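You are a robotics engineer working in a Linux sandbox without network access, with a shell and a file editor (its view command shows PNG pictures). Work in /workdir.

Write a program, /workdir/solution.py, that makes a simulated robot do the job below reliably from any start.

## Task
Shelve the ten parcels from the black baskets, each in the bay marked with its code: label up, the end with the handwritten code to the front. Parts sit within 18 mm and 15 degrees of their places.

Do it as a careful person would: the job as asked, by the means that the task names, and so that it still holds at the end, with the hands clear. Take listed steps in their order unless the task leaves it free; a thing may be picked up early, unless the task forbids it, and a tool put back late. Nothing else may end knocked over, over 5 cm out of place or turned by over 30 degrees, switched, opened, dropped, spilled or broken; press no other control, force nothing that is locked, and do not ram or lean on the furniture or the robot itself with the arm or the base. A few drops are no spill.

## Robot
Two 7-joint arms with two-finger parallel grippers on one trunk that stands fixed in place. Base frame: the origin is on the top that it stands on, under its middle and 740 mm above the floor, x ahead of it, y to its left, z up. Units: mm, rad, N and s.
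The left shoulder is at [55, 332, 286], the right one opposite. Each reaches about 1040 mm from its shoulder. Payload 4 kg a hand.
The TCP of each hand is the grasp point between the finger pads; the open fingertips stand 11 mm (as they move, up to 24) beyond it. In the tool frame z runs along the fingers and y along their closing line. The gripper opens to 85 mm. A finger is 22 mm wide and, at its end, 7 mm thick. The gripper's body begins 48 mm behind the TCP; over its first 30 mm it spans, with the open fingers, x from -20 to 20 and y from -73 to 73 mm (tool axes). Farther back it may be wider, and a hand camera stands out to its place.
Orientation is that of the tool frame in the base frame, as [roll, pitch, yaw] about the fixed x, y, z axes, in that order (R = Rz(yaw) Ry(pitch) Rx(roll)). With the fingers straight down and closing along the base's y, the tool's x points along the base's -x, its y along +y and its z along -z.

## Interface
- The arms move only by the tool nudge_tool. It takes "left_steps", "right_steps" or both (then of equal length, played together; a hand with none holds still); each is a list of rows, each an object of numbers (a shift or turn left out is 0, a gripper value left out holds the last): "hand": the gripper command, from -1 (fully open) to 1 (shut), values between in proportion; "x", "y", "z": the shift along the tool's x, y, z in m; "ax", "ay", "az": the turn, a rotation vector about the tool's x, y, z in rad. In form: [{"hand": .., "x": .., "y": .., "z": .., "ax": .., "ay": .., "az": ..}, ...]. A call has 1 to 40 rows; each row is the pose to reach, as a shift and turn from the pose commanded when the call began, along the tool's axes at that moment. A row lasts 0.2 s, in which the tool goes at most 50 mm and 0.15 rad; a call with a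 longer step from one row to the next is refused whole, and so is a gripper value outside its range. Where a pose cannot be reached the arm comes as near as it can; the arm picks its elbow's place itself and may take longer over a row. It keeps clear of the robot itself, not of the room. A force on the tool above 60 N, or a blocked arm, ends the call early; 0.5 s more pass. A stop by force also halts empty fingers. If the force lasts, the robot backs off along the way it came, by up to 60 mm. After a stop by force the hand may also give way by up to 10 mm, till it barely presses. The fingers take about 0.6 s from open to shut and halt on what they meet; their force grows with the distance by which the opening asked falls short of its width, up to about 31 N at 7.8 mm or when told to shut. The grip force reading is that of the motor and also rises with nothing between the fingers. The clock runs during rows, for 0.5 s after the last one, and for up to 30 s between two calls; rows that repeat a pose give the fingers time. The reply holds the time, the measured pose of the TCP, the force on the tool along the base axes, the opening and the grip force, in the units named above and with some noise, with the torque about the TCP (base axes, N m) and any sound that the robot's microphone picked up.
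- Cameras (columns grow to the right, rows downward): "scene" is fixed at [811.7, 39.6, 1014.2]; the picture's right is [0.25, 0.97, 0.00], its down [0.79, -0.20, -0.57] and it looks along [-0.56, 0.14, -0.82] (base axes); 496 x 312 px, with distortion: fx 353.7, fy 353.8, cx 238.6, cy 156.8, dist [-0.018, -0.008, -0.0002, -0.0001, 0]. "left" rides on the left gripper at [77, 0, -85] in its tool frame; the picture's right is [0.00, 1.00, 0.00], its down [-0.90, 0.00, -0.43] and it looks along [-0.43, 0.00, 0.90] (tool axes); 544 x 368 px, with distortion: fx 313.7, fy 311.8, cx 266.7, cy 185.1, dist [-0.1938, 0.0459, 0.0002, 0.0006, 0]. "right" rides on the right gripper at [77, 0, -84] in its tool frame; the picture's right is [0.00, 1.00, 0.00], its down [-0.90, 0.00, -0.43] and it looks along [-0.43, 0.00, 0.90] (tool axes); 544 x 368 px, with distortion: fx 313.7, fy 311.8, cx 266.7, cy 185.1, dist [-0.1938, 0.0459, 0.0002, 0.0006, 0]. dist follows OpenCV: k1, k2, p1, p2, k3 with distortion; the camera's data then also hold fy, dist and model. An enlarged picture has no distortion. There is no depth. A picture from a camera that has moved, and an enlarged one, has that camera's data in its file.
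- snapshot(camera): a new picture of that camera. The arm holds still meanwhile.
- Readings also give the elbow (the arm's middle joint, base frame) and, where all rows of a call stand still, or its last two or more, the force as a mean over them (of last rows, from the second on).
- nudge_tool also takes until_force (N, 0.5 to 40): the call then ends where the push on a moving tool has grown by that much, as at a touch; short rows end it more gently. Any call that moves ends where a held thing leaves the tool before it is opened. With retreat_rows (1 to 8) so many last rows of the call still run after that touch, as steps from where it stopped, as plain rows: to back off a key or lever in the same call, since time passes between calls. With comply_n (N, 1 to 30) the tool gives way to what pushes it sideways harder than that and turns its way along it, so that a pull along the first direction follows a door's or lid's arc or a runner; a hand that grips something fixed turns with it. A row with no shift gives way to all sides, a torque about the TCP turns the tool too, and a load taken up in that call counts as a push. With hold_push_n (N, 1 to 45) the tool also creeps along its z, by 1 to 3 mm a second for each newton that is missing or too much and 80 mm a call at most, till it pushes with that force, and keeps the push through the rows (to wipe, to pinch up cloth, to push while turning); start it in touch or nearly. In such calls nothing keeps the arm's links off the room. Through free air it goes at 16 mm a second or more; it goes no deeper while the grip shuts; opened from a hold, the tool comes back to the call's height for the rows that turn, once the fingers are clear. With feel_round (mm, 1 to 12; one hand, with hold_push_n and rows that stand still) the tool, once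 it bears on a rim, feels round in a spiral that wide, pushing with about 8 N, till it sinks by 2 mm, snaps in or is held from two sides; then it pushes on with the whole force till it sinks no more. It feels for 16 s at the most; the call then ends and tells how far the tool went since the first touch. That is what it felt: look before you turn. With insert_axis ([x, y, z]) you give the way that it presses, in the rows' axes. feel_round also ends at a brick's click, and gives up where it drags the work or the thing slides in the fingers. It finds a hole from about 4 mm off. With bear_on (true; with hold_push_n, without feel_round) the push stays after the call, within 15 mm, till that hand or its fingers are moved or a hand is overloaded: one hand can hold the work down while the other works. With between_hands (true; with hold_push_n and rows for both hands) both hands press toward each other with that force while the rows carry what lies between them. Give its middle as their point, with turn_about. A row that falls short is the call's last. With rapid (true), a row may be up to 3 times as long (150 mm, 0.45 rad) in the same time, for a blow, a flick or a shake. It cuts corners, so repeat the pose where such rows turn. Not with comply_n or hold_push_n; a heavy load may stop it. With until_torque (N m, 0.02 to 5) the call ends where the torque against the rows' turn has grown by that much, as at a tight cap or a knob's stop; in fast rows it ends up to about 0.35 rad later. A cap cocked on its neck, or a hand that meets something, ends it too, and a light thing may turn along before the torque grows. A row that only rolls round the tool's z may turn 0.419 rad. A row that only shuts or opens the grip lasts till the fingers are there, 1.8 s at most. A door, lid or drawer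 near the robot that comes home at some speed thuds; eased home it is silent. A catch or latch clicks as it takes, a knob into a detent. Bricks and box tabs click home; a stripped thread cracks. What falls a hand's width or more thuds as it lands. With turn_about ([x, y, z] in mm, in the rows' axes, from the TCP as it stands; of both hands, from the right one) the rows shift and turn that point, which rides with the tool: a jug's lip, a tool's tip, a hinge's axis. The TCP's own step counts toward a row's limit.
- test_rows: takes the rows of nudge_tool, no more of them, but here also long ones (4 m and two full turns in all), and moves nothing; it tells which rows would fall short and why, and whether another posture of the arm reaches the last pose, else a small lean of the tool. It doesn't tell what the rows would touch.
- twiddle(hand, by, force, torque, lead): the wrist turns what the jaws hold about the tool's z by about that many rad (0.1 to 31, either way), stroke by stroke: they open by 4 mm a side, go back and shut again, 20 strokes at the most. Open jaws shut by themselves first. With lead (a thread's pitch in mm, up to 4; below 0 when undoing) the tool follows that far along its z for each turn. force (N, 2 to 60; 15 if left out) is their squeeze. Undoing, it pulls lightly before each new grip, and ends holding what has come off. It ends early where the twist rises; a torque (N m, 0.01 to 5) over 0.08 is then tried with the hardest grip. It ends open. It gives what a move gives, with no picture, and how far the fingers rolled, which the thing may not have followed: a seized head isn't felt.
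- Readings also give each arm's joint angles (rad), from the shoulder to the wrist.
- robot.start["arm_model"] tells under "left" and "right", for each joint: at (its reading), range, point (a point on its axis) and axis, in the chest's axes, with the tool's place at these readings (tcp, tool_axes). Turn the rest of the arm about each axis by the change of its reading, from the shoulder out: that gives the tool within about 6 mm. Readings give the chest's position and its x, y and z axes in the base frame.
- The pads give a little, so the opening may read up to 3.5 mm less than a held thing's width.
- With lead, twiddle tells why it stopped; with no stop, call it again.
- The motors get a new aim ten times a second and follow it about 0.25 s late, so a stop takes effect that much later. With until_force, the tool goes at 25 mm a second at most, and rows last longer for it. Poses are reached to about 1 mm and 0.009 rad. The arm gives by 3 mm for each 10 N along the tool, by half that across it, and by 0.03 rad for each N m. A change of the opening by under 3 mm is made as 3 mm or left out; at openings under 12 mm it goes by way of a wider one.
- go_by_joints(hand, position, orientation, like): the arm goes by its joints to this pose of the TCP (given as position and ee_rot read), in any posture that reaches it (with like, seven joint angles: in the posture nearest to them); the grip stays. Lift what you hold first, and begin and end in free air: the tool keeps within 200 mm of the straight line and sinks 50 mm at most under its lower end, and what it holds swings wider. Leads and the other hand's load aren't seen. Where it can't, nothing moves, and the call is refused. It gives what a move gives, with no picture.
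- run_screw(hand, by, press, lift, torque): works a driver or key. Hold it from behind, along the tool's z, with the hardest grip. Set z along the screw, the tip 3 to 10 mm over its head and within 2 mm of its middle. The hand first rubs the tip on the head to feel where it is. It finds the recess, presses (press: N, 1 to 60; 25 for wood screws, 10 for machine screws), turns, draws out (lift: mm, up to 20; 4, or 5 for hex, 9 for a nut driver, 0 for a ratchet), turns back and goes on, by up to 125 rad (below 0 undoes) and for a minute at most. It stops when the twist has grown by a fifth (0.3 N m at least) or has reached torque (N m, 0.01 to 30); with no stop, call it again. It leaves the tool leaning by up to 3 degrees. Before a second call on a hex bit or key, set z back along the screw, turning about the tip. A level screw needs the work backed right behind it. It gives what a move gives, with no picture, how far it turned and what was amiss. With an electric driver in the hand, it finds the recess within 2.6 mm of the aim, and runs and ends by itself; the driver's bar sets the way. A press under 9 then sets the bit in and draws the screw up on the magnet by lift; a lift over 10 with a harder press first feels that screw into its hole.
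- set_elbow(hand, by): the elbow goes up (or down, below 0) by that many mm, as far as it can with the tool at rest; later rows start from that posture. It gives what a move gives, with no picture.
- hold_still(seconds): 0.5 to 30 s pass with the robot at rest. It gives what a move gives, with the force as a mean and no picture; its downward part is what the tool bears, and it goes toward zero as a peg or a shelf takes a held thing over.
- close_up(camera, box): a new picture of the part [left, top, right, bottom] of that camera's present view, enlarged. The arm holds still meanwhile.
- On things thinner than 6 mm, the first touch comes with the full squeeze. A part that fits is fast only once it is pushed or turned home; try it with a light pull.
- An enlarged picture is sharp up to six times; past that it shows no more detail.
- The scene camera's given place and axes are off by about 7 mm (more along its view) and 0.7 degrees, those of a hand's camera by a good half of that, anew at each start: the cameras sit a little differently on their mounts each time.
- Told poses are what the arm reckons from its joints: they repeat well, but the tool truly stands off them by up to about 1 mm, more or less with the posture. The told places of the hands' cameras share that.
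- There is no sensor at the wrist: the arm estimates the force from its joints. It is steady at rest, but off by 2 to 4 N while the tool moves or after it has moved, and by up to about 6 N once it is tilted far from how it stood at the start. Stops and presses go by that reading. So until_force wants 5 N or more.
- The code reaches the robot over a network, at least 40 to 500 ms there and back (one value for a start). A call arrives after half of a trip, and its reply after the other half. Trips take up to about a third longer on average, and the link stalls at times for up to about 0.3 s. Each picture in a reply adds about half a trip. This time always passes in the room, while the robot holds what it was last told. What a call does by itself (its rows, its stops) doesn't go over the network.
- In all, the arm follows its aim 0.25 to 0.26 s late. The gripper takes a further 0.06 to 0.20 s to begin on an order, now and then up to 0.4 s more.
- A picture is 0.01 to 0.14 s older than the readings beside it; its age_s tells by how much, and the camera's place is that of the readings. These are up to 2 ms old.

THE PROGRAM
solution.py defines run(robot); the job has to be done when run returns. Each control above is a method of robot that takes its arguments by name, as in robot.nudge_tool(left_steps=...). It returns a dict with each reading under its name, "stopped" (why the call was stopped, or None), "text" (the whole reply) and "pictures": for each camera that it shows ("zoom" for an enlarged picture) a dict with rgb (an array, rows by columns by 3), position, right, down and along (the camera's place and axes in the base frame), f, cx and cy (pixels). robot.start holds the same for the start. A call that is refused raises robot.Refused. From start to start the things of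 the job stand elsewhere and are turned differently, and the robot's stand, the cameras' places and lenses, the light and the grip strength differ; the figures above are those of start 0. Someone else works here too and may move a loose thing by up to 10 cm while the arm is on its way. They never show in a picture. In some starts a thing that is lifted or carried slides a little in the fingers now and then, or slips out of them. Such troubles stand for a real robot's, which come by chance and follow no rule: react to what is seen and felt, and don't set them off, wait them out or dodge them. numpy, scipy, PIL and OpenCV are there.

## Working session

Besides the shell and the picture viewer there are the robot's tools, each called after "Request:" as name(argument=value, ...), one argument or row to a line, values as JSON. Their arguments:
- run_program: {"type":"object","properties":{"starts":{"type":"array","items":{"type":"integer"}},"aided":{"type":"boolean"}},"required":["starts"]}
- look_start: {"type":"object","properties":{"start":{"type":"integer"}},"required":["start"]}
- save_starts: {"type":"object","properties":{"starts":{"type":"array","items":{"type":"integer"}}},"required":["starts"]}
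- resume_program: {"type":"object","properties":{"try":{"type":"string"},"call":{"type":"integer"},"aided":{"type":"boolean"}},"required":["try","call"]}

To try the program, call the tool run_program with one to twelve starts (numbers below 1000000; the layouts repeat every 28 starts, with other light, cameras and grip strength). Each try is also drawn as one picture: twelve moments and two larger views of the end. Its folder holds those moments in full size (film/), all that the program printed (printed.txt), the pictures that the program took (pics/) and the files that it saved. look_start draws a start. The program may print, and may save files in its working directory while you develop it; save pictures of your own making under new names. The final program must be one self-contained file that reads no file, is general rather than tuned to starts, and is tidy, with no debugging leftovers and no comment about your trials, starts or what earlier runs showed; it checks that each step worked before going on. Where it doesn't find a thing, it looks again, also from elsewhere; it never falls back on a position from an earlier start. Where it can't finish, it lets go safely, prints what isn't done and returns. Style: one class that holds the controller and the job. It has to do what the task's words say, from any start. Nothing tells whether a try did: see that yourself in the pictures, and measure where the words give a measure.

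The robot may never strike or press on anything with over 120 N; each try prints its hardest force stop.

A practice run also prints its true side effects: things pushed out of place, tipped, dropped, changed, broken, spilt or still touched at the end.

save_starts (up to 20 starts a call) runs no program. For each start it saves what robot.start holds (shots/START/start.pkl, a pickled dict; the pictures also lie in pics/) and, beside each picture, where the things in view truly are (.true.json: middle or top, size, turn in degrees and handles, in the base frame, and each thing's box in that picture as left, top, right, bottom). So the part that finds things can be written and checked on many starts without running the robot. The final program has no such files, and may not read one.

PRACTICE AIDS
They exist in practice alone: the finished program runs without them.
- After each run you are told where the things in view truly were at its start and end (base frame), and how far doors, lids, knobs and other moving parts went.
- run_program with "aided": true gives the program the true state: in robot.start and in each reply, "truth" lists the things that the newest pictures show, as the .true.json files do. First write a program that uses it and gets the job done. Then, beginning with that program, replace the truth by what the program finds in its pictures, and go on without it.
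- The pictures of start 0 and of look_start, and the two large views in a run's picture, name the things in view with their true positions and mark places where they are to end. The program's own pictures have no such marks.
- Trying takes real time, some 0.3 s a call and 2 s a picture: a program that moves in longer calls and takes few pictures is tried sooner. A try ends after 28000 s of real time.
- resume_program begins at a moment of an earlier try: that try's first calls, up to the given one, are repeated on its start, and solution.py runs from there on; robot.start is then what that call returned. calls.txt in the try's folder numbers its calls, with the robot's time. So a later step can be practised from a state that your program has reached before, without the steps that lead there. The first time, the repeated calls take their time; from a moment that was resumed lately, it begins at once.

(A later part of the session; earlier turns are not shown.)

```bash
cd /workdir && sed -n '50,400p' runs/011_start9/trace.txt | cut -c1-230
```

```text
    P7-3[77.5, -710.4, 48.4]R[0.0, 0.0, 4.1] [108.3, 51.9, 44.4]
    P4-1[91.3, -802.0, 58.8]R[0.0, 0.0, -166.0] [87.0, 47.7, 54.8]
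    P7-5[306.6, -676.6, 52.5]R[0.0, 0.0, -177.5] [96.4, 45.6, 48.5]
    P4-3[316.1, -768.7, 67.6]R[0.0, 0.0, 11.9] [107.2, 49.4, 63.6]
    P7-2[197.4, -742.1, 74.1]R[0.0, 0.0, 102.0] [103.0, 54.0, 70.1]
    P4-4[158.7, 34.6, 46.8]R[0.0, 0.0, -170.0] [90.8, 46.8, 42.8]
    P7-4[172.1, -64.8, 68.0]R[0.0, 0.0, 18.3] [93.3, 52.7, 64.0]
    P4-5[365.0, -19.0, 71.5]R[0.0, 0.0, -21.3] [98.1, 44.6, 67.5]
    P7-1[387.2, 80.9, 63.6]R[0.0, 0.0, 9.9] [91.0, 54.0, 59.6]
    P4-2[266.6, -9.1, 56.9]R[0.0, 0.0, 96.7] [111.3, 48.8, 52.9]
    {front=[421.2, -348.6, 0.0] yaw=0.00} [2.1, -2.4, -9.0, -0.2, 0.3, 0.1]
match_codes -> 0.97
plan -> (P7-3[77.5, -710.4, 48.4]R[0.0, 0.0, 4.1] {at=[0.0, 0.0, -8.9] gap=65.90 cost=0.43})
  #46 t68 nudge n40 [104.3, -553.3, 177.2] q [0.4, -0.6, 1.3, 2.4, 0.7, 1.0, 0.5] gap 85.3 0.0 F [2.5, 3.0, 1.9] 
  #47 t71 nudge n12 [77.6, -710.6, 171.6] q [0.7, -0.8, 1.7, 2.0, 0.9, 1.2, 0.7] gap 85.3 0.1 F [0.3, 1.2, 1.7] 
  #48 t72 nudge n4 [77.1, -710.0, 100.4] q [0.8, -0.9, 1.8, 2.1, 1.0, 1.1, 0.6] gap 85.3 0.1 F [1.5, 1.0, 1.5] 
  #49 t73 nudge n1 [77.0, -710.0, 100.6] q [0.8, -0.9, 1.8, 2.1, 1.0, 1.1, 0.6] gap 65.9 0.1 F [1.8, 0.5, 1.9] 
  #50 snapshot
fit_label -> {centre=[77.8, -708.8, 48.4] axes=R[0.0, 0.0, 4.1] scale=1.00 score=0.99 seen=1.00}
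refresh P7-3[77.8, -708.8, 48.4]R[0.0, 0.0, 4.1] -> True
  #51 t74 nudge n2 [78.5, -709.0, 100.6] q [0.8, -0.9, 1.8, 2.1, 1.0, 1.1, 0.6] gap 65.9 0.2 F [0.3, -0.5, 2.6] 
  #52 t78 nudge n14 [74.3, -715.5, 57.2] q [0.9, -0.9, 2.0, 2.1, 1.2, 0.9, 0.5] gap 65.9 0.0 F [0.3, 0.8, -1.2] STOP stopped in row 14 (right hand): the arm was blocked (upper arm on something outside); the commanded pose is now t
  #53 t80 nudge n3 [77.9, -708.6, 100.8] q [0.8, -0.9, 1.9, 2.1, 1.0, 1.0, 0.7] gap 66.2 0.0 F [-0.2, 0.6, -0.5]  hardest press of base, trunk or arm so far: 64 N stops so far: 1
pick P7-3[77.8, -708.8, 48.4]R[0.0, 0.0, 4.1] -> None
plan -> (P4-1[91.3, -802.0, 58.8]R[0.0, 0.0, -166.0] {at=[0.0, 0.0, -8.1] gap=67.67 cost=0.30})
  #54 t86 nudge n25 [90.5, -796.9, 115.4] q [1.2, -0.6, 2.6, 1.7, 0.4, 0.9, -1.5] gap 65.9 0.2 F [1.1, 1.7, 1.4]  hardest press of base, trunk or arm so far: 64 N stops so far: 1
  #55 t87 nudge n2 [91.2, -802.4, 115.6] q [1.3, -0.6, 2.6, 1.7, 0.4, 0.9, -1.7] gap 65.9 0.1 F [0.2, 2.1, -0.2]  hardest press of base, trunk or arm so far: 64 N stops so far: 1
  #56 t87 nudge n1 [91.1, -802.2, 115.4] q [1.3, -0.6, 2.6, 1.7, 0.4, 0.9, -1.7] gap 65.9 0.1 F [0.2, 2.1, -0.2]  hardest press of base, trunk or arm so far: 64 N stops so far: 1
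  #57 snapshot
fit_label -> {centre=[90.6, -801.3, 58.8] axes=R[0.0, 0.0, -166.0] scale=1.00 score=0.99 seen=1.00}
refresh P4-1[90.6, -801.3, 58.8]R[0.0, 0.0, -166.0] -> True
  #58 t88 nudge n2 [91.3, -801.0, 116.4] q [1.3, -0.6, 2.6, 1.7, 0.4, 0.9, -1.7] gap 66.2 0.0 F [1.9, 1.7, 0.4]  hardest press of base, trunk or arm so far: 64 N stops so far: 1
  #59 t92 nudge n15 [90.0, -801.7, 50.6] q [1.3, -0.8, 2.7, 1.8, 0.5, 0.7, -1.8] gap 65.9 0.1 F [-0.8, 1.1, 2.4]  hardest press of base, trunk or arm so far: 64 N stops so far: 1
  #60 t93 nudge n1 [90.0, -801.8, 50.7] q [1.3, -0.8, 2.7, 1.8, 0.5, 0.7, -1.8] gap 47.5 20.1 F [-0.3, 1.1, -0.2]  hardest press of base, trunk or arm so far: 64 N stops so far: 1
  #61 snapshot
fit_label -> {centre=[92.8, -800.8, 56.7] axes=R[0.1, 2.1, -166.0] scale=1.00 score=0.91 seen=1.00}
seat P4-1[90.6, -801.3, 58.8]R[0.0, 0.0, -166.0] -> ([-2.9, 0.3, -6.0] R[-179.7, -2.5, 0.0])
pick P4-1[90.6, -801.3, 58.8]R[0.0, 0.0, -166.0] -> ([-2.9, 0.3, -6.0] R[-179.7, -2.5, 0.0])
  #62 t100 nudge n31 [215.1, -521.1, 212.6] q [0.7, -0.4, 1.3, 2.2, 0.4, 1.0, 0.2] gap 47.5 19.6 F [-1.5, -0.6, -0.6]  hardest press of base, trunk or arm so far: 64 N stops so far: 1
  #63 t101 nudge n2 [222.4, -505.8, 214.0] q [0.8, -0.4, 1.3, 2.3, 0.4, 1.1, 0.2] gap 47.5 19.8 F [1.0, 0.4, -0.1]  hardest press of base, trunk or arm so far: 64 N stops so far: 1
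  #64 snapshot
fit_label -> {centre=[220.6, -505.5, 220.7] axes=R[0.1, 2.2, 0.7] scale=1.00 score=0.93 seen=1.00}
seat P4-1[90.6, -801.3, 58.8]R[0.0, 0.0, -166.0] -> ([-1.8, -0.3, -6.7] R[-179.6, -2.2, -0.6])
  #65 t102 nudge n2 [220.7, -504.8, 205.2] q [0.8, -0.4, 1.3, 2.3, 0.4, 1.0, 0.2] gap 47.5 19.9 F [1.6, 0.9, 1.6]  hardest press of base, trunk or arm so far: 64 N stops so far: 1
  #66 t104 nudge n5 [221.4, -504.6, 188.4] q [0.9, -0.4, 1.4, 2.3, 0.5, 1.0, 0.2] gap 47.5 19.9 F [1.6, 1.8, 0.5]  hardest press of base, trunk or arm so far: 64 N stops so far: 1
  #67 t105 nudge n5 [221.5, -506.2, 182.2] q [0.9, -0.4, 1.4, 2.3, 0.5, 0.9, 0.2] gap 47.2 19.9 F [0.0, 1.7, 3.2] STOP stopped in row 5 (right hand): the force on the tool changed by as much as was asked; the commanded pose now li
  #68 t107 nudge n1 [221.8, -505.3, 182.2] q [0.9, -0.4, 1.4, 2.3, 0.5, 0.9, 0.2] gap 55.4 0.1 F [0.8, 0.7, 2.0]  hardest press of base, trunk or arm so far: 64 N stops so far: 1
  #69 t108 nudge n3 [221.4, -505.2, 243.8] q [0.7, -0.4, 1.1, 2.2, 0.4, 1.2, 0.2] gap 55.4 0.0 F [2.5, 1.7, -0.6]  hardest press of base, trunk or arm so far: 64 N stops so far: 1
  #70 snapshot
fit_label -> {centre=[220.8, -505.2, 189.8] axes=R[0.0, 0.0, 1.5] scale=1.00 score=0.98 seen=1.00}
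refresh P4-1[220.8, -505.2, 189.8]R[0.0, 0.0, 1.5] -> True
in_bay P4-1[220.8, -505.2, 189.8]R[0.0, 0.0, 1.5] -> True
put P4-1[220.8, -505.2, 189.8]R[0.0, 0.0, 1.5] -> None
plan -> (P7-5[306.6, -676.6, 52.5]R[0.0, 0.0, -177.5] {at=[0.0, 0.0, -7.8] gap=65.59 cost=0.30})
  #71 t114 nudge n24 [296.1, -654.4, 196.9] q [1.7, -0.4, 2.5, 1.8, 0.3, 1.0, -2.0] gap 55.4 0.0 F [0.5, 2.3, 1.1]  hardest press of base, trunk or arm so far: 64 N stops so far: 1
  #72 t115 nudge n4 [306.3, -677.0, 190.1] q [1.7, -0.4, 2.6, 1.8, 0.3, 1.0, -2.4] gap 55.4 0.1 F [0.0, 3.0, 0.9]  hardest press of base, trunk or arm so far: 64 N stops so far: 1
  #73 t117 nudge n4 [307.3, -676.5, 108.8] q [1.8, -0.6, 2.7, 1.9, 0.4, 0.8, -2.4] gap 55.4 0.0 F [2.1, 1.0, 2.5]  hardest press of base, trunk or arm so far: 64 N stops so far: 1
  #74 t118 nudge n1 [306.6, -676.3, 109.7] q [1.8, -0.6, 2.7, 1.9, 0.4, 0.8, -2.4] gap 65.5 0.1 F [1.7, 1.5, 1.0]  hardest press of base, trunk or arm so far: 64 N stops so far: 1
  #75 snapshot
fit_label -> {centre=[305.4, -676.3, 52.5] axes=R[0.0, 0.0, -177.2] scale=1.00 score=0.97 seen=1.00}
refresh P7-5[305.4, -676.3, 52.5]R[0.0, 0.0, -177.2] -> True
  #76 t119 nudge n2 [305.6, -676.2, 109.7] q [1.8, -0.6, 2.7, 1.9, 0.4, 0.8, -2.4] gap 65.5 0.1 F [0.2, 1.3, 0.3]  hardest press of base, trunk or arm so far: 64 N stops so far: 1
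  #77 t122 nudge n15 [305.0, -677.1, 44.0] q [1.9, -0.7, 2.8, 1.9, 0.4, 0.6, -2.5] gap 65.5 0.1 F [0.4, 1.1, 2.4]  hardest press of base, trunk or arm so far: 64 N stops so far: 1
  #78 t124 nudge n1 [304.9, -677.0, 43.9] q [1.9, -0.7, 2.8, 1.9, 0.4, 0.6, -2.5] gap 45.7 21.9 F [1.2, 2.8, 2.1]  hardest press of base, trunk or arm so far: 64 N stops so far: 1
  #79 snapshot
fit_label -> {centre=[307.4, -678.2, 49.5] axes=R[0.3, 1.5, -178.2] scale=1.00 score=0.84 seen=1.00}
seat P7-5[305.4, -676.3, 52.5]R[0.0, 0.0, -177.2] -> ([-2.5, -1.3, -5.6] R[-179.8, -1.8, 0.6])
pick P7-5[305.4, -676.3, 52.5]R[0.0, 0.0, -177.2] -> ([-2.5, -1.3, -5.6] R[-179.8, -1.8, 0.6])
  #80 t131 nudge n32 [351.3, -253.5, 214.8] q [2.2, -0.3, 1.8, 2.1, 0.3, 1.0, -1.0] gap 45.7 21.4 F [0.4, -0.4, -0.8]  hardest press of base, trunk or arm so far: 64 N stops so far: 1
  #81 t132 nudge n4 [360.2, -194.5, 214.3] q [2.5, -0.4, 1.8, 2.0, 0.4, 1.1, -0.9] gap 45.7 21.3 F [0.2, -0.9, 1.0]  hardest press of base, trunk or arm so far: 64 N stops so far: 1
  #82 t133 nudge n4 [360.4, -194.7, 112.6] q [2.8, -0.6, 2.1, 2.2, 0.7, 0.8, -1.1] gap 44.6 21.2 F [-1.2, -0.4, 1.4]  hardest press of base, trunk or arm so far: 64 N stops so far: 1
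  #83 snapshot
fit_label -> {centre=[360.4, -199.7, 121.2] axes=R[7.4, -13.9, -22.0] scale=1.00 score=0.14 seen=1.00}
seat P7-5[305.4, -676.3, 52.5]R[0.0, 0.0, -177.2] -> None
  #84 t140 nudge n24 [201.7, -648.6, 391.6] q [0.9, -0.7, 1.2, 1.5, 0.7, 1.8, -1.2] gap 44.6 20.9 F [0.5, 1.7, -1.8]  hardest press of base, trunk or arm so far: 64 N stops so far: 1
```

```bash
cd /workdir && sed -n '52,600p' runs/011_start0/trace.txt | grep -v '^  #.*snapshot' | grep -v '^  #' | cut -c1-200 | head -150
```

```text
    P4-4[119.2, 657.2, 47.6]R[0.0, 0.0, -172.7] [90.0, 46.9, 43.6]
    P7-4[134.6, 565.8, 67.9]R[0.0, 0.0, 12.7] [93.5, 52.9, 63.9]
    P7-1[349.4, 693.1, 61.4]R[0.0, 0.0, 7.1] [90.7, 54.6, 57.4]
    P4-5[362.5, 601.4, 70.2]R[0.0, 0.0, -168.3] [98.7, 45.1, 66.2]
    P4-2[240.4, 627.5, 56.4]R[0.0, 0.0, -79.9] [109.8, 49.1, 52.4]
    P7-3[176.3, -81.9, 48.9]R[0.0, 0.0, -4.2] [106.4, 52.0, 44.9]
    P4-1[193.3, -165.4, 59.3]R[0.0, 0.0, 12.7] [87.1, 47.8, 55.3]
    P7-5[407.3, -82.1, 52.9]R[0.0, 0.0, 174.0] [94.5, 45.7, 48.9]
    P4-3[404.4, -163.5, 67.0]R[0.0, 0.0, 170.6] [108.6, 49.8, 63.0]
    P7-2[289.9, -130.7, 74.5]R[0.0, 0.0, 93.6] [103.0, 54.0, 70.5]
    {front=[421.1, 249.9, 0.0] yaw=-0.00} [1.2, -2.7, 0.3, 0.1, 0.2, 0.4]
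match_codes -> 0.98
plan -> (P4-4[119.2, 657.2, 47.6]R[0.0, 0.0, -172.7] {at=[0.0, 0.0, -4.0] gap=55.88 cost=0.92})
fit_label -> {centre=[118.8, 657.2, 47.6] axes=R[0.0, 0.0, -172.6] scale=1.00 score=0.99 seen=1.00}
refresh P4-4[118.8, 657.2, 47.6]R[0.0, 0.0, -172.6] -> True
fit_label -> {centre=[121.0, 658.1, 44.8] axes=R[-0.3, 2.7, -172.4] scale=1.00 score=0.88 seen=1.00}
seat P4-4[118.8, 657.2, 47.6]R[0.0, 0.0, -172.6] -> ([-2.1, -0.3, -1.7] R[-179.9, -2.7, -0.0])
pick P4-4[118.8, 657.2, 47.6]R[0.0, 0.0, -172.6] -> ([-2.1, -0.3, -1.7] R[-179.9, -2.7, -0.0])
fit_label -> {centre=[219.0, 327.6, 209.0] axes=R[0.2, 2.1, 0.2] scale=1.00 score=0.93 seen=1.00}
seat P4-4[118.8, 657.2, 47.6]R[0.0, 0.0, -172.6] -> ([-1.1, 0.5, -2.5] R[-179.8, -1.8, -0.2])
fit_label -> {centre=[220.1, 327.5, 178.6] axes=R[0.0, 0.0, 0.5] scale=1.00 score=0.98 seen=1.00}
refresh P4-4[220.1, 327.5, 178.6]R[0.0, 0.0, 0.5] -> True
in_bay P4-4[220.1, 327.5, 178.6]R[0.0, 0.0, 0.5] -> True
put P4-4[220.1, 327.5, 178.6]R[0.0, 0.0, 0.5] -> None
plan -> (P7-1[349.4, 693.1, 61.4]R[0.0, 0.0, 7.1] {at=[0.0, 0.0, -9.4] gap=74.62 cost=0.30})
fit_label -> {centre=[348.9, 693.0, 61.4] axes=R[0.0, 0.0, 7.1] scale=1.00 score=0.97 seen=1.00}
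refresh P7-1[348.9, 693.0, 61.4]R[0.0, 0.0, 7.1] -> True
fit_label -> {centre=[347.5, 692.4, 60.4] axes=R[-0.2, 0.9, 7.1] scale=1.00 score=0.92 seen=1.00}
seat P7-1[348.9, 693.0, 61.4]R[0.0, 0.0, 7.1] -> ([-1.1, 0.1, -7.9] R[-180.0, -0.8, -0.2])
pick P7-1[348.9, 693.0, 61.4]R[0.0, 0.0, 7.1] -> ([-1.1, 0.1, -7.9] R[-180.0, -0.8, -0.2])
fit_label -> {centre=[358.1, 94.5, 126.4] axes=R[0.4, 1.2, 0.2] scale=1.00 score=0.91 seen=1.00}
seat P7-1[348.9, 693.0, 61.4]R[0.0, 0.0, 7.1] -> ([-1.2, 0.2, -7.4] R[-179.9, -1.1, -0.2])
fit_label -> {centre=[360.4, 93.7, 97.4] axes=R[0.0, 0.0, 0.1] scale=1.00 score=0.98 seen=1.00}
refresh P7-1[360.4, 93.7, 97.4]R[0.0, 0.0, 0.1] -> True
in_bay P7-1[360.4, 93.7, 97.4]R[0.0, 0.0, 0.1] -> True
put P7-1[360.4, 93.7, 97.4]R[0.0, 0.0, 0.1] -> None
plan -> (P4-5[362.5, 601.4, 70.2]R[0.0, 0.0, -168.3] {at=[0.0, 0.0, -7.8] gap=65.06 cost=0.30})
fit_label -> {centre=[362.2, 601.5, 70.2] axes=R[0.0, 0.0, -168.3] scale=1.00 score=0.97 seen=1.00}
refresh P4-5[362.2, 601.5, 70.2]R[0.0, 0.0, -168.3] -> True
fit_label -> {centre=[365.4, 602.2, 66.7] axes=R[-0.3, 3.4, -168.4] scale=1.00 score=0.83 seen=1.00}
seat P4-5[362.2, 601.5, 70.2]R[0.0, 0.0, -168.3] -> ([-3.5, 0.2, -4.2] R[179.8, -3.4, -0.0])
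pick P4-5[362.2, 601.5, 70.2]R[0.0, 0.0, -168.3] -> ([-3.5, 0.2, -4.2] R[179.8, -3.4, -0.0])
fit_label -> {centre=[218.5, 406.0, 230.9] axes=R[-0.1, 3.2, 0.3] scale=1.00 score=0.90 seen=1.00}
seat P4-5[362.2, 601.5, 70.2]R[0.0, 0.0, -168.3] -> ([-2.6, 0.0, -4.9] R[179.8, -3.3, -0.2])
fit_label -> {centre=[220.3, 405.6, 201.2] axes=R[0.0, 0.0, 0.5] scale=1.00 score=0.95 seen=1.00}
refresh P4-5[220.3, 405.6, 201.2]R[0.0, 0.0, 0.5] -> True
in_bay P4-5[220.3, 405.6, 201.2]R[0.0, 0.0, 0.5] -> True
put P4-5[220.3, 405.6, 201.2]R[0.0, 0.0, 0.5] -> None
plan -> (P4-2[240.4, 627.5, 56.4]R[0.0, 0.0, -79.9] {at=[0.0, 0.0, -8.4] gap=69.13 cost=0.30})
fit_label -> {centre=[240.5, 627.3, 56.4] axes=R[0.0, 0.0, -79.8] scale=1.00 score=1.00 seen=1.00}
refresh P4-2[240.5, 627.3, 56.4]R[0.0, 0.0, -79.8] -> True
fit_label -> {centre=[240.3, 630.9, 53.0] axes=R[-0.1, 2.4, -79.5] scale=1.00 score=0.93 seen=1.00}
seat P4-2[240.5, 627.3, 56.4]R[0.0, 0.0, -79.8] -> ([-3.8, 0.0, -5.1] R[179.9, -2.4, -0.4])
pick P4-2[240.5, 627.3, 56.4]R[0.0, 0.0, -79.8] -> ([-3.8, 0.0, -5.1] R[179.9, -2.4, -0.4])
fit_label -> {centre=[216.6, 172.1, 217.4] axes=R[-0.2, 2.7, 0.0] scale=1.00 score=0.91 seen=1.00}
seat P4-2[240.5, 627.3, 56.4]R[0.0, 0.0, -79.8] -> ([-3.2, -0.5, -5.0] R[179.8, -2.7, -0.0])
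fit_label -> {centre=[219.2, 171.8, 187.4] axes=R[0.0, 0.0, -1.2] scale=1.00 score=0.97 seen=1.00}
refresh P4-2[219.2, 171.8, 187.4]R[0.0, 0.0, -1.2] -> True
in_bay P4-2[219.2, 171.8, 187.4]R[0.0, 0.0, -1.2] -> True
put P4-2[219.2, 171.8, 187.4]R[0.0, 0.0, -1.2] -> None
plan -> (P4-1[193.3, -165.4, 59.3]R[0.0, 0.0, 12.7] {at=[0.0, 0.0, -8.2] gap=67.78 cost=0.30})
fit_label -> {centre=[193.3, -165.5, 59.3] axes=R[0.0, 0.0, 12.7] scale=1.00 score=0.99 seen=1.00}
refresh P4-1[193.3, -165.5, 59.3]R[0.0, 0.0, 12.7] -> True
fit_label -> {centre=[190.2, -166.8, 56.1] axes=R[-0.0, 2.6, 13.4] scale=1.00 score=0.93 seen=1.00}
seat P4-1[193.3, -165.5, 59.3]R[0.0, 0.0, 12.7] -> ([-4.1, 0.2, -4.4] R[180.0, -2.6, -0.6])
pick P4-1[193.3, -165.5, 59.3]R[0.0, 0.0, 12.7] -> ([-4.1, 0.2, -4.4] R[180.0, -2.6, -0.6])
fit_label -> {centre=[219.1, 93.3, 219.6] axes=R[-0.0, 2.9, 0.3] scale=1.00 score=0.91 seen=1.00}
seat P4-1[193.3, -165.5, 59.3]R[0.0, 0.0, 12.7] -> ([-4.2, 0.9, -4.3] R[-179.9, -3.1, -0.7])
fit_label -> {centre=[223.3, 93.4, 190.3] axes=R[0.0, 0.0, 2.0] scale=1.00 score=0.97 seen=1.00}
refresh P4-1[223.3, 93.4, 190.3]R[0.0, 0.0, 2.0] -> True
in_bay P4-1[223.3, 93.4, 190.3]R[0.0, 0.0, 2.0] -> True
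put P4-1[223.3, 93.4, 190.3]R[0.0, 0.0, 2.0] -> None
plan -> (P7-3[176.3, -81.9, 48.9]R[0.0, 0.0, -4.2] {at=[0.0, 0.0, -8.9] gap=65.97 cost=0.43})
fit_label -> {centre=[176.3, -81.8, 48.9] axes=R[0.0, 0.0, -4.2] scale=1.00 score=0.98 seen=1.00}
refresh P7-3[176.3, -81.8, 48.9]R[0.0, 0.0, -4.2] -> True
fit_label -> {centre=[174.9, -82.2, 47.2] axes=R[0.0, 1.3, -4.3] scale=1.00 score=0.92 seen=1.00}
seat P7-3[176.3, -81.8, 48.9]R[0.0, 0.0, -4.2] -> ([-0.9, 0.2, -7.4] R[-180.0, -1.4, -0.2])
pick P7-3[176.3, -81.8, 48.9]R[0.0, 0.0, -4.2] -> ([-0.9, 0.2, -7.4] R[-180.0, -1.4, -0.2])
fit_label -> {centre=[356.6, 250.0, 115.7] axes=R[-0.4, 1.5, 0.3] scale=1.00 score=0.92 seen=1.00}
seat P7-3[176.3, -81.8, 48.9]R[0.0, 0.0, -4.2] -> ([-1.2, -0.1, -7.6] R[-179.9, -1.5, 0.0])
fit_label -> {centre=[358.3, 250.2, 84.9] axes=R[0.0, 0.0, 0.2] scale=1.00 score=0.97 seen=1.00}
refresh P7-3[358.3, 250.2, 84.9]R[0.0, 0.0, 0.2] -> True
in_bay P7-3[358.3, 250.2, 84.9]R[0.0, 0.0, 0.2] -> True
put P7-3[358.3, 250.2, 84.9]R[0.0, 0.0, 0.2] -> None
plan -> (P4-3[404.4, -163.5, 67.0]R[0.0, 0.0, 170.6] {at=[0.0, 0.0, -8.5] gap=69.77 cost=0.30})
fit_label -> {centre=[403.8, -163.1, 67.0] axes=R[0.0, 0.0, 170.6] scale=1.00 score=0.97 seen=1.00}
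refresh P4-3[403.8, -163.1, 67.0]R[0.0, 0.0, 170.6] -> True
fit_label -> {centre=[407.6, -163.7, 68.0] axes=R[3.6, 41.5, 170.5] scale=1.00 score=0.52 seen=0.80}
seat P4-3[403.8, -163.1, 67.0]R[0.0, 0.0, 170.6] -> None
pick P4-3[403.8, -163.1, 67.0]R[0.0, 0.0, 170.6] -> None
plan -> (P7-2[289.9, -130.7, 74.5]R[0.0, 0.0, 93.6] {at=[0.0, 0.0, -9.2] gap=74.02 cost=0.30})
fit_label -> {centre=[289.7, -130.3, 74.5] axes=R[0.0, 0.0, 93.5] scale=1.00 score=0.99 seen=1.00}
refresh P7-2[289.7, -130.3, 74.5]R[0.0, 0.0, 93.5] -> True
fit_label -> {centre=[290.3, -132.8, 71.7] axes=R[0.1, 1.8, 93.7] scale=1.00 score=0.95 seen=1.00}
seat P7-2[289.7, -130.3, 74.5]R[0.0, 0.0, 93.5] -> ([-2.8, -0.1, -5.7] R[-180.0, -1.6, -0.5])
pick P7-2[289.7, -130.3, 74.5]R[0.0, 0.0, 93.5] -> ([-2.8, -0.1, -5.7] R[-180.0, -1.6, -0.5])
fit_label -> {centre=[358.2, 171.5, 140.2] axes=R[0.1, 1.7, 0.3] scale=1.00 score=0.93 seen=1.00}
seat P7-2[289.7, -130.3, 74.5]R[0.0, 0.0, 93.5] -> ([-2.0, 0.2, -6.6] R[-179.7, -1.7, -0.5])
fit_label -> {centre=[359.5, 171.9, 110.5] axes=R[0.0, 0.0, 0.6] scale=1.00 score=0.99 seen=1.00}
refresh P7-2[359.5, 171.9, 110.5]R[0.0, 0.0, 0.6] -> True
in_bay P7-2[359.5, 171.9, 110.5]R[0.0, 0.0, 0.6] -> True
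put P7-2[359.5, 171.9, 110.5]R[0.0, 0.0, 0.6] -> None
plan -> (P4-3[403.8, -163.1, 67.0]R[0.0, 0.0, 170.6] {at=[0.0, 0.0, -8.5] gap=69.77 cost=0.30})
fit_label -> {centre=[403.9, -163.2, 67.0] axes=R[0.0, 0.0, 170.9] scale=1.00 score=0.90 seen=1.00}
refresh P4-3[403.9, -163.2, 67.0]R[0.0, 0.0, 170.9] -> True
fit_label -> {centre=[407.8, -163.0, 68.1] axes=R[3.3, 41.1, 170.4] scale=1.00 score=0.54 seen=0.80}
seat P4-3[403.9, -163.2, 67.0]R[0.0, 0.0, 170.9] -> None
pick P4-3[403.9, -163.2, 67.0]R[0.0, 0.0, 170.9] -> None
plan -> (P4-3[403.9, -163.2, 67.0]R[0.0, 0.0, 170.9] {at=[0.0, 0.0, -8.5] gap=69.77 cost=0.30})
fit_label -> {centre=[404.2, -162.6, 67.0] axes=R[0.0, 0.0, 170.9] scale=1.00 score=0.90 seen=1.00}
refresh P4-3[404.2, -162.6, 67.0]R[0.0, 0.0, 170.9] -> True
fit_label -> {centre=[407.4, -163.2, 68.4] axes=R[3.7, 41.3, 170.8] scale=1.00 score=0.52 seen=0.79}
seat P4-3[404.2, -162.6, 67.0]R[0.0, 0.0, 170.9] -> None
pick P4-3[404.2, -162.6, 67.0]R[0.0, 0.0, 170.9] -> None
plan -> (P4-3[404.2, -162.6, 67.0]R[0.0, 0.0, 170.9] {at=[0.0, 0.0, -8.5] gap=69.77 cost=0.30})
fit_label -> {centre=[404.2, -162.6, 67.0] axes=R[0.0, 0.0, 171.1] scale=1.00 score=0.91 seen=1.00}
refresh P4-3[404.2, -162.6, 67.0]R[0.0, 0.0, 171.1] -> True
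fit_label -> {centre=[407.9, -163.9, 67.7] axes=R[3.1, 41.2, 171.0] scale=1.00 score=0.53 seen=0.80}
seat P4-3[404.2, -162.6, 67.0]R[0.0, 0.0, 171.1] -> None
pick P4-3[404.2, -162.6, 67.0]R[0.0, 0.0, 171.1] -> None
plan -> (P4-3[404.2, -162.6, 67.0]R[0.0, 0.0, 171.1] {at=[0.0, 0.0, -8.5] gap=69.77 cost=0.30})
fit_label -> {centre=[404.1, -163.4, 67.0] axes=R[0.0, 0.0, 171.5] scale=1.00 score=0.90 seen=1.00}
refresh P4-3[404.1, -163.4, 67.0]R[0.0, 0.0, 171.5] -> True
fit_label -> {centre=[407.7, -164.0, 68.0] axes=R[3.4, 41.7, 171.3] scale=1.00 score=0.53 seen=0.80}
seat P4-3[404.1, -163.4, 67.0]R[0.0, 0.0, 171.5] -> None
pick P4-3[404.1, -163.4, 67.0]R[0.0, 0.0, 171.5] -> None
plan -> (P4-3[404.1, -163.4, 67.0]R[0.0, 0.0, 171.5] {at=[0.0, 0.0, -8.5] gap=69.77 cost=0.30})
fit_label -> {centre=[404.1, -163.4, 67.0] axes=R[0.0, 0.0, 171.5] scale=1.00 score=0.90 seen=1.00}
refresh P4-3[404.1, -163.4, 67.0]R[0.0, 0.0, 171.5] -> True
fit_label -> {centre=[407.6, -164.6, 68.2] axes=R[3.7, 41.6, 170.8] scale=1.00 score=0.54 seen=0.80}
seat P4-3[404.1, -163.4, 67.0]R[0.0, 0.0, 171.5] -> None
pick P4-3[404.1, -163.4, 67.0]R[0.0, 0.0, 171.5] -> None
plan -> (P4-3[404.1, -163.4, 67.0]R[0.0, 0.0, 171.5] {at=[0.0, 0.0, -8.5] gap=69.77 cost=0.30})
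fit_label -> {centre=[404.2, -164.1, 67.0] axes=R[0.0, 0.0, 171.3] scale=1.00 score=0.90 seen=1.00}
refresh P4-3[404.2, -164.1, 67.0]R[0.0, 0.0, 171.3] -> True
fit_label -> {centre=[407.6, -164.9, 68.1] axes=R[3.5, 40.9, 170.8] scale=1.00 score=0.54 seen=0.80}
seat P4-3[404.2, -164.1, 67.0]R[0.0, 0.0, 171.3] -> None
pick P4-3[404.2, -164.1, 67.0]R[0.0, 0.0, 171.3] -> None
plan -> (P4-3[404.2, -164.1, 67.0]R[0.0, 0.0, 171.3] {at=[0.0, 0.0, -8.5] gap=69.77 cost=0.30})
fit_label -> {centre=[403.9, -164.4, 67.0] axes=R[0.0, 0.0, 171.3] scale=1.00 score=0.90 seen=1.00}
refresh P4-3[403.9, -164.4, 67.0]R[0.0, 0.0, 171.3] -> True
fit_label -> {centre=[407.2, -164.8, 68.2] axes=R[4.0, 41.4, 171.1] scale=1.00 score=0.54 seen=0.80}
seat P4-3[403.9, -164.4, 67.0]R[0.0, 0.0, 171.3] -> None
pick P4-3[403.9, -164.4, 67.0]R[0.0, 0.0, 171.3] -> None
plan -> (P4-3[403.9, -164.4, 67.0]R[0.0, 0.0, 171.3] {at=[0.0, 0.0, -8.5] gap=69.77 cost=0.30})
fit_label -> {centre=[403.7, -164.2, 67.0] axes=R[0.0, 0.0, 171.5] scale=1.00 score=0.90 seen=1.00}
refresh P4-3[403.7, -164.2, 67.0]R[0.0, 0.0, 171.5] -> True
fit_label -> {centre=[407.2, -164.4, 68.3] axes=R[3.1, 41.8, 171.4] scale=1.00 score=0.52 seen=0.79}
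seat P4-3[403.7, -164.2, 67.0]R[0.0, 0.0, 171.5] -> None
pick P4-3[403.7, -164.2, 67.0]R[0.0, 0.0, 171.5] -> None
```

```bash
cd /workdir && ls runs/011_start9/pics | tail -20; python3 - <<'E'
import pickle,numpy as np,cv2,sys
sys.path.insert(0,'tmp')
ims=[]
for r,idx in (('011_start9',[61,64,79,83]),):
    st,C=pickle.load(open(f'runs/{r}/calls.pkl','rb'))
    for i in idx: ims.append(list(C[i-1][2]['pictures'].values())[0]['rgb'])
st,C=pickle.load(open(f'runs/011_start0/calls.pkl','rb'))
sn=[i for i,c in enumerate(C) if c[0]=='snapshot']
for i in sn[-2:]: ims.append(list(C[i][2]['pictures'].values())[0]['rgb'])
M=np.vstack([np.hstack(ims[:3]),np.hstack(ims[3:])])
cv2.imwrite('tmp/m.png',M[...,::-1])
E
```

```text
052_right.json
052_right.png
053_zoom.json
053_zoom.png
060_right.json
060_right.png
069_right.json
069_right.png
074_right.json
074_right.png
078_right.json
078_right.png
085_right.json
085_right.png
091_right.json
091_right.png
096_right.json
096_right.png
101_right.json
101_right.png
```

View /workdir/tmp/m.png

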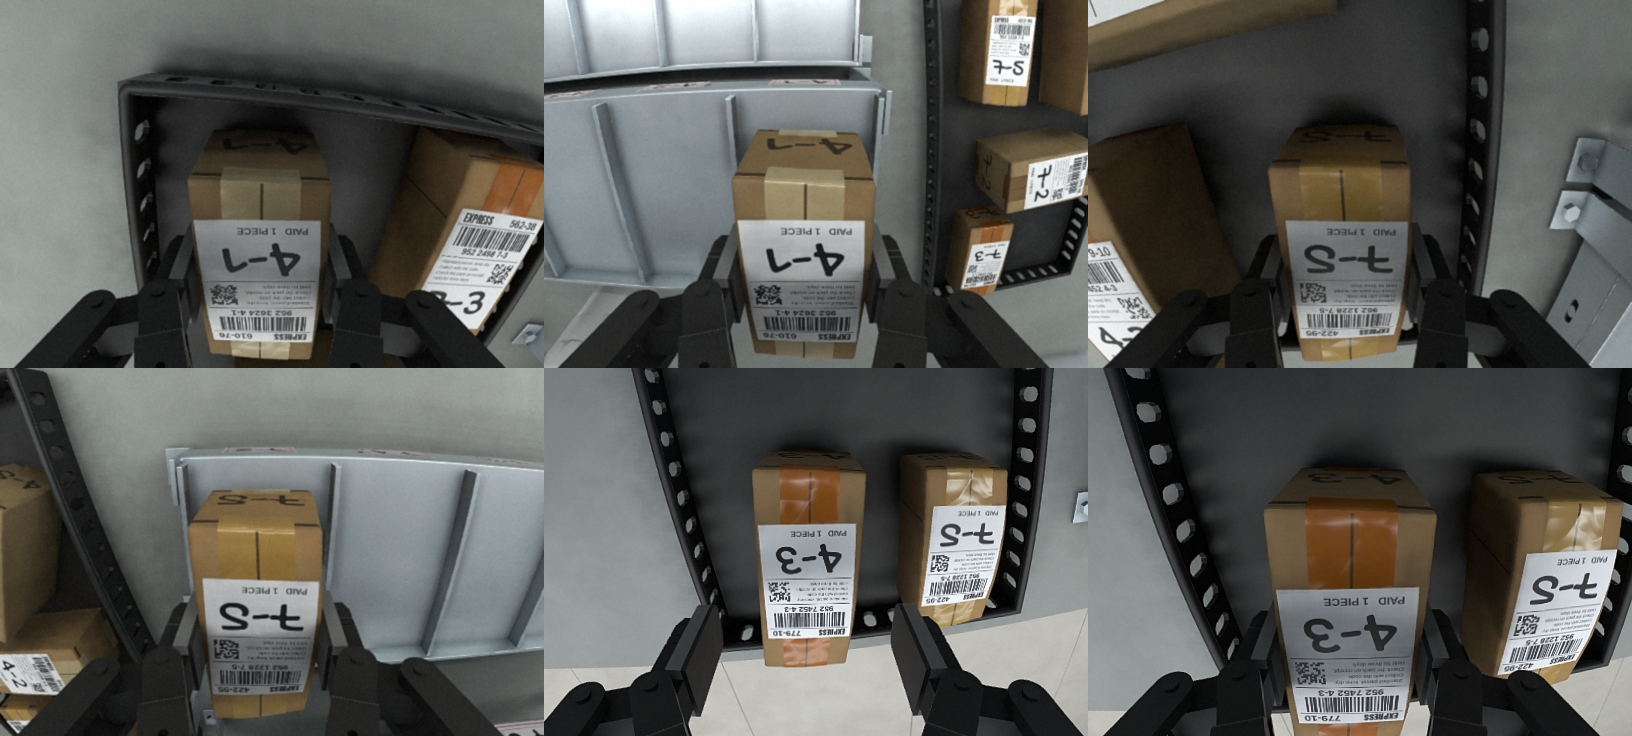

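View /workdir/runs/011_start9/film.png

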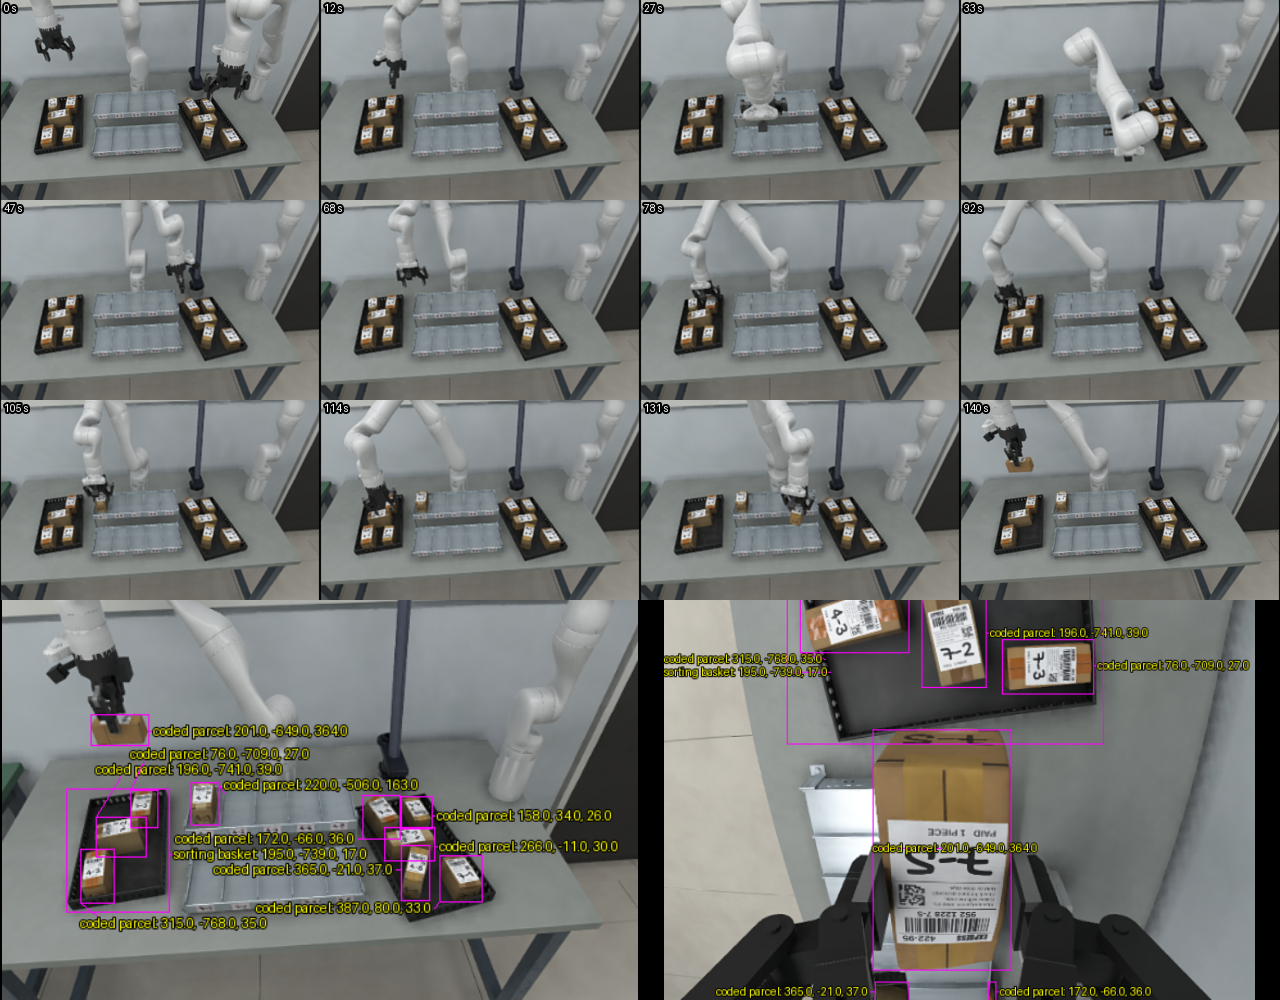

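```bash
cd /workdir && python3 - <<'E'
import pickle,numpy as np
st,C=pickle.load(open('runs/011_start9/calls.pkl','rb'))
for i,c in enumerate(C):
    if c[0]=='nudge_tool' and i>0: print(i+1,c[2]['right_position'],c[2]['right_elbow'],np.round(c[2]['right_joint angles'],2).tolist())
print(C[51][2]['text'])
print(st['arm_model']['right'])
E
cat runs/011_start9/printed.txt; sed -n '/P4-3.403.7/,$p' runs/011_start0/trace.txt | tail -5 | cut -c1-200; grep -n "STOP" runs/011_start0/trace.txt | cut -c1-250 | head -20
```

```text
2 [220.3, -658.2, 328.6] [52.9, -327.9, 706.8] [-1.09, -0.01, -0.08, 1.83, 0.15, 1.11, -0.61]
4 [88.5, -649.1, 190.6] [61.1, -355.9, 706.0] [-1.3, 0.06, 0.17, 2.25, 0.02, 0.63, -0.12]
7 [98.7, -739.9, 191.8] [75.1, -436.1, 693.1] [-1.38, 0.26, 0.11, 2.0, -0.01, 0.7, -0.09]
10 [307.8, -616.2, 191.9] [125.9, -395.9, 696.0] [-0.72, 0.22, 0.02, 2.04, 0.21, 0.76, -0.97]
13 [321.0, -708.0, 191.5] [153.1, -452.2, 678.1] [-0.88, 0.37, 0.0, 1.82, 0.17, 0.79, -0.79]
16 [142.6, -739.2, 191.8] [3.9, -490.0, 671.0] [-1.87, 0.42, -0.48, 1.8, -0.01, 0.93, 1.44]
19 [476.2, -373.9, 331.3] [289.2, -428.0, 625.1] [-0.38, 0.64, -0.62, 1.06, 0.29, 1.93, -0.17]
21 [482.3, -243.9, 235.1] [398.1, -365.1, 534.0] [-0.08, 0.95, -0.58, 0.94, 0.21, 2.01, -0.42]
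25 [483.0, -444.1, 234.3] [375.9, -451.0, 536.0] [-0.35, 0.94, -0.44, 0.91, 0.36, 2.06, 0.0]
29 [293.7, -88.4, 327.7] [36.0, -328.2, 705.9] [-0.43, -0.04, -0.98, 1.85, -0.26, 1.19, 1.09]
31 [160.8, -29.8, 191.2] [123.0, -325.1, 701.9] [0.21, 0.16, -1.06, 2.22, 0.14, 0.65, 0.22]
34 [167.7, -125.5, 191.6] [-22.0, -334.0, 699.0] [-0.04, -0.18, -0.79, 2.41, -0.41, 0.76, 1.11]
37 [361.3, -80.7, 191.4] [199.9, -336.1, 682.8] [0.01, 0.35, -0.7, 1.96, 0.09, 0.78, 0.85]
40 [382.1, 20.2, 190.4] [253.1, -275.0, 656.1] [0.31, 0.51, -0.62, 1.72, 0.2, 0.87, 0.61]
43 [204.7, -12.9, 191.1] [103.0, -251.9, 697.1] [1.13, 0.22, -0.22, 2.06, 0.34, 0.84, -1.57]
46 [104.3, -553.3, 177.2] [-158.8, -430.8, 631.1] [0.39, -0.62, 1.3, 2.37, 0.66, 1.05, 0.55]
47 [77.6, -710.6, 171.6] [-157.9, -529.0, 585.9] [0.7, -0.79, 1.7, 1.96, 0.85, 1.21, 0.74]
48 [77.1, -710.0, 100.4] [-161.0, -566.0, 556.0] [0.78, -0.89, 1.85, 2.05, 1.02, 1.07, 0.63]
49 [77.0, -710.0, 100.6] [-161.1, -564.9, 555.9] [0.78, -0.89, 1.85, 2.05, 1.02, 1.07, 0.63]
51 [78.5, -709.0, 100.6] [-159.9, -565.0, 556.0] [0.78, -0.89, 1.84, 2.06, 1.02, 1.07, 0.62]
52 [74.3, -715.5, 57.2] [-144.0, -588.1, 549.1] [0.86, -0.91, 2.0, 2.1, 1.15, 0.94, 0.55]
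53 [77.9, -708.6, 100.8] [-152.1, -562.2, 566.1] [0.79, -0.86, 1.88, 2.05, 0.99, 1.04, 0.65]
54 [90.5, -796.9, 115.4] [-6.1, -573.0, 624.0] [1.24, -0.65, 2.61, 1.73, 0.41, 0.88, -1.53]
55 [91.2, -802.4, 115.6] [1.0, -575.2, 623.1] [1.27, -0.65, 2.65, 1.71, 0.38, 0.88, -1.67]
56 [91.1, -802.2, 115.4] [1.0, -575.2, 623.1] [1.27, -0.65, 2.65, 1.71, 0.38, 0.88, -1.67]
58 [91.3, -801.0, 116.4] [2.1, -573.9, 624.0] [1.27, -0.64, 2.65, 1.71, 0.38, 0.88, -1.67]
59 [90.0, -801.7, 50.6] [-3.9, -612.0, 592.0] [1.29, -0.76, 2.68, 1.76, 0.48, 0.73, -1.75]
60 [90.0, -801.8, 50.7] [-1.1, -611.9, 592.1] [1.3, -0.76, 2.69, 1.76, 0.48, 0.74, -1.76]
62 [215.1, -521.1, 212.6] [-47.0, -440.0, 678.1] [0.74, -0.39, 1.31, 2.25, 0.43, 1.04, 0.16]
63 [222.4, -505.8, 214.0] [-47.1, -448.0, 675.0] [0.77, -0.4, 1.25, 2.26, 0.45, 1.06, 0.22]
65 [220.7, -504.8, 205.2] [-40.8, -450.1, 677.1] [0.81, -0.39, 1.31, 2.28, 0.45, 1.03, 0.23]
66 [221.4, -504.6, 188.4] [-28.0, -453.0, 679.0] [0.88, -0.38, 1.4, 2.31, 0.47, 0.96, 0.23]
67 [221.5, -506.2, 182.2] [-23.0, -453.1, 680.0] [0.9, -0.38, 1.44, 2.33, 0.48, 0.92, 0.22]
68 [221.8, -505.3, 182.2] [-23.1, -452.1, 679.9] [0.9, -0.37, 1.44, 2.33, 0.48, 0.92, 0.22]
69 [221.4, -505.2, 243.8] [-61.1, -443.2, 673.0] [0.69, -0.42, 1.13, 2.18, 0.41, 1.18, 0.24]
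71 [296.1, -654.4, 196.9] [91.1, -488.1, 675.1] [1.66, -0.4, 2.49, 1.84, 0.28, 1.0, -1.98]
72 [306.3, -677.0, 190.1] [107.0, -501.1, 668.0] [1.74, -0.44, 2.59, 1.78, 0.27, 1.0, -2.36]
73 [307.3, -676.5, 108.8] [131.0, -543.0, 642.1] [1.81, -0.57, 2.68, 1.88, 0.35, 0.77, -2.43]
74 [306.6, -676.3, 109.7] [129.0, -543.3, 643.1] [1.81, -0.56, 2.67, 1.88, 0.35, 0.77, -2.42]
76 [305.6, -676.2, 109.7] [128.1, -543.2, 642.9] [1.8, -0.56, 2.67, 1.89, 0.35, 0.77, -2.41]
77 [305.0, -677.1, 44.0] [155.1, -580.0, 611.0] [1.87, -0.69, 2.75, 1.93, 0.44, 0.61, -2.5]
78 [304.9, -677.0, 43.9] [154.0, -580.1, 610.8] [1.87, -0.69, 2.75, 1.93, 0.44, 0.61, -2.5]
80 [351.3, -253.5, 214.8] [133.1, -403.7, 694.1] [2.22, -0.26, 1.8, 2.11, 0.3, 0.99, -0.96]
81 [360.2, -194.5, 214.3] [193.1, -412.8, 676.9] [2.5, -0.4, 1.81, 2.03, 0.44, 1.05, -0.89]
82 [360.4, -194.7, 112.6] [271.0, -398.8, 644.0] [2.76, -0.56, 2.1, 2.2, 0.72, 0.77, -1.14]
84 [201.7, -648.6, 391.6] [-83.9, -546.9, 616.1] [0.95, -0.68, 1.2, 1.53, 0.66, 1.83, -1.22]
t: 78.3
left_position: [199.4, 649.6, 389.9]
left_ee_rot: [-3.138, -0.001, -1.234]
left_ft_force: [1.5, 0.4, 0.1]
left_wrist_torque: [0.03, 0.27, 0.12]
left_finger_gap: 85.3
left_finger_force: 0.1
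left_joint angles: [-0.042, 0.155, 1.337, 1.536, -0.155, 1.571, 2.609]
left_elbow: [130.9, 343.0, 700.9]
right_position: [74.3, -715.5, 57.2]
right_ee_rot: [3.113, 0.031, 0.086]
right_ft_force: [0.3, 0.8, -1.2]
right_wrist_torque: [-0.05, -0.06, 0.07]
right_finger_gap: 65.9
right_finger_force: 0.0
right_joint angles: [0.857, -0.909, 2.002, 2.1, 1.15, 0.944, 0.548]
right_elbow: [-144.0, -588.1, 549.1]
right joints allow a turn about the tool's z of: [4.538, -2.618]
the right upper arm leant on something, up to 66 N
chest position: [-0.1, 0.2, 285.8]
chest axes: [[1.0, 0.0, 0.0], [0.0, 1.0, 0.0], [0.0, 0.0, 1.0]]
hardest press of base, trunk or arm so far: 64 N
stops so far: 1
stopped in row 14 (right hand): the arm was blocked (upper arm on something outside); the commanded pose is now the measured one
{'at': [-1.22557, 0.07191, 0.04817, 1.57795, -0.00559, 1.48929, -1.86628], 'range': [[-3.05433, 3.05433], [-2.19911, 2.19911], [-3.05433, 3.05433], [0.03491, 2.53073], [-3.05433, 3.05433], [-2.04204, 2.04204], [-3.05433, 3.05433]], 'point': [[60.0, -330.0, -128.3], [54.9, -331.8, 0.0], [54.1, -348.2, 209.9], [65.3, -360.6, 419.7], [132.2, -557.4, 403.2], [163.2, -658.3, 394.9], [163.9, -658.6, 227.4]], 'axis': [[0.0, 0.0, 1.0], [0.941, 0.3384, 0.0], [-0.0243, 0.0677, -0.9974], [0.9562, 0.2928, -0.0035], [-0.2917, 0.9533, 0.0789], [0.9563, 0.2924, 0.0021], [-0.0028, 0.0019, 1.0]], 'slides': [False, False, False, False, False, False, False], 'tcp': [164.3, -658.9, 85.4], 'tool_axes': [[-1.0, -0.0013, -0.0028], [-0.0013, 1.0, -0.0019], [0.0028, -0.0019, -1.0]]}
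Stopped: a parcel was lost on the way
shelved 1 tries 3
seat P4-3[403.3, -162.9, 67.0]R[0.0, 0.0, 172.1] -> None
  #285 t420 nudge n1 [403.2, -162.6, 58.7] q [0.8, 1.0, -0.3, 1.2, 0.3, 1.0, 2.1] gap 69.5 0.1 F [-0.3, -2.0, 1.0] 
  #286 t422 nudge n3 [403.5, -163.7, 108.1] q [0.8, 0.9, -0.3, 1.2, 0.3, 1.1, 2.1] gap 69.5 0.1 F [0.2, -0.2, -1.9] 
pick P4-3[403.3, -162.9, 67.0]R[0.0, 0.0, 172.1] -> None
  #287 t429 nudge n35 [198.8, 651.2, 389.1] q [-0.3, 0.1, 0.9, 1.5, -0.1, 1.6, 2.4] gap 69.5 0.0 F [0.0, -1.7, -0.9] 
```

```bash
cd /workdir && grep -l go_by_joints runs/*/calls.txt; for r in runs/009_start9 runs/005_start9; do echo $r; cut -c1-200 $r/calls.txt | head -40; done; grep -c set_elbow runs/*/calls.txt | grep -v ':0'
```

```text
runs/006_start0/calls.txt
runs/006_start9/calls.txt
runs/008_start11/calls.txt
runs/009_start9
1 0.0 s snapshot
2 4.8 s nudge_tool
3 7.6 s nudge_tool
4 8.4 s nudge_tool
5 8.4 s close_up
6 9.6 s nudge_tool
7 9.6 s close_up
8 10.6 s nudge_tool
9 10.7 s close_up
10 15.6 s nudge_tool
11 15.7 s close_up
12 20.2 s nudge_tool
13 20.2 s test_rows
14 21.8 s nudge_tool
15 21.8 s snapshot
16 21.9 s snapshot
runs/005_start9
1 3.2 s nudge_tool
2 6.3 s nudge_tool
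3 8.1 s nudge_tool
4 8.1 s snapshot
5 8.2 s close_up
6 12.3 s nudge_tool
7 12.3 s snapshot
8 12.4 s close_up
9 13.3 s nudge_tool
10 13.4 s snapshot
11 13.4 s close_up
12 16.7 s nudge_tool
13 16.7 s snapshot
14 16.8 s close_up
15 17.8 s nudge_tool
16 17.9 s snapshot
17 18.0 s close_up
18 20.1 s nudge_tool
19 20.2 s snapshot
20 20.2 s close_up
21 22.8 s nudge_tool
22 22.8 s snapshot
23 22.9 s close_up
24 26.4 s nudge_tool
25 26.4 s snapshot
26 26.5 s close_up
```

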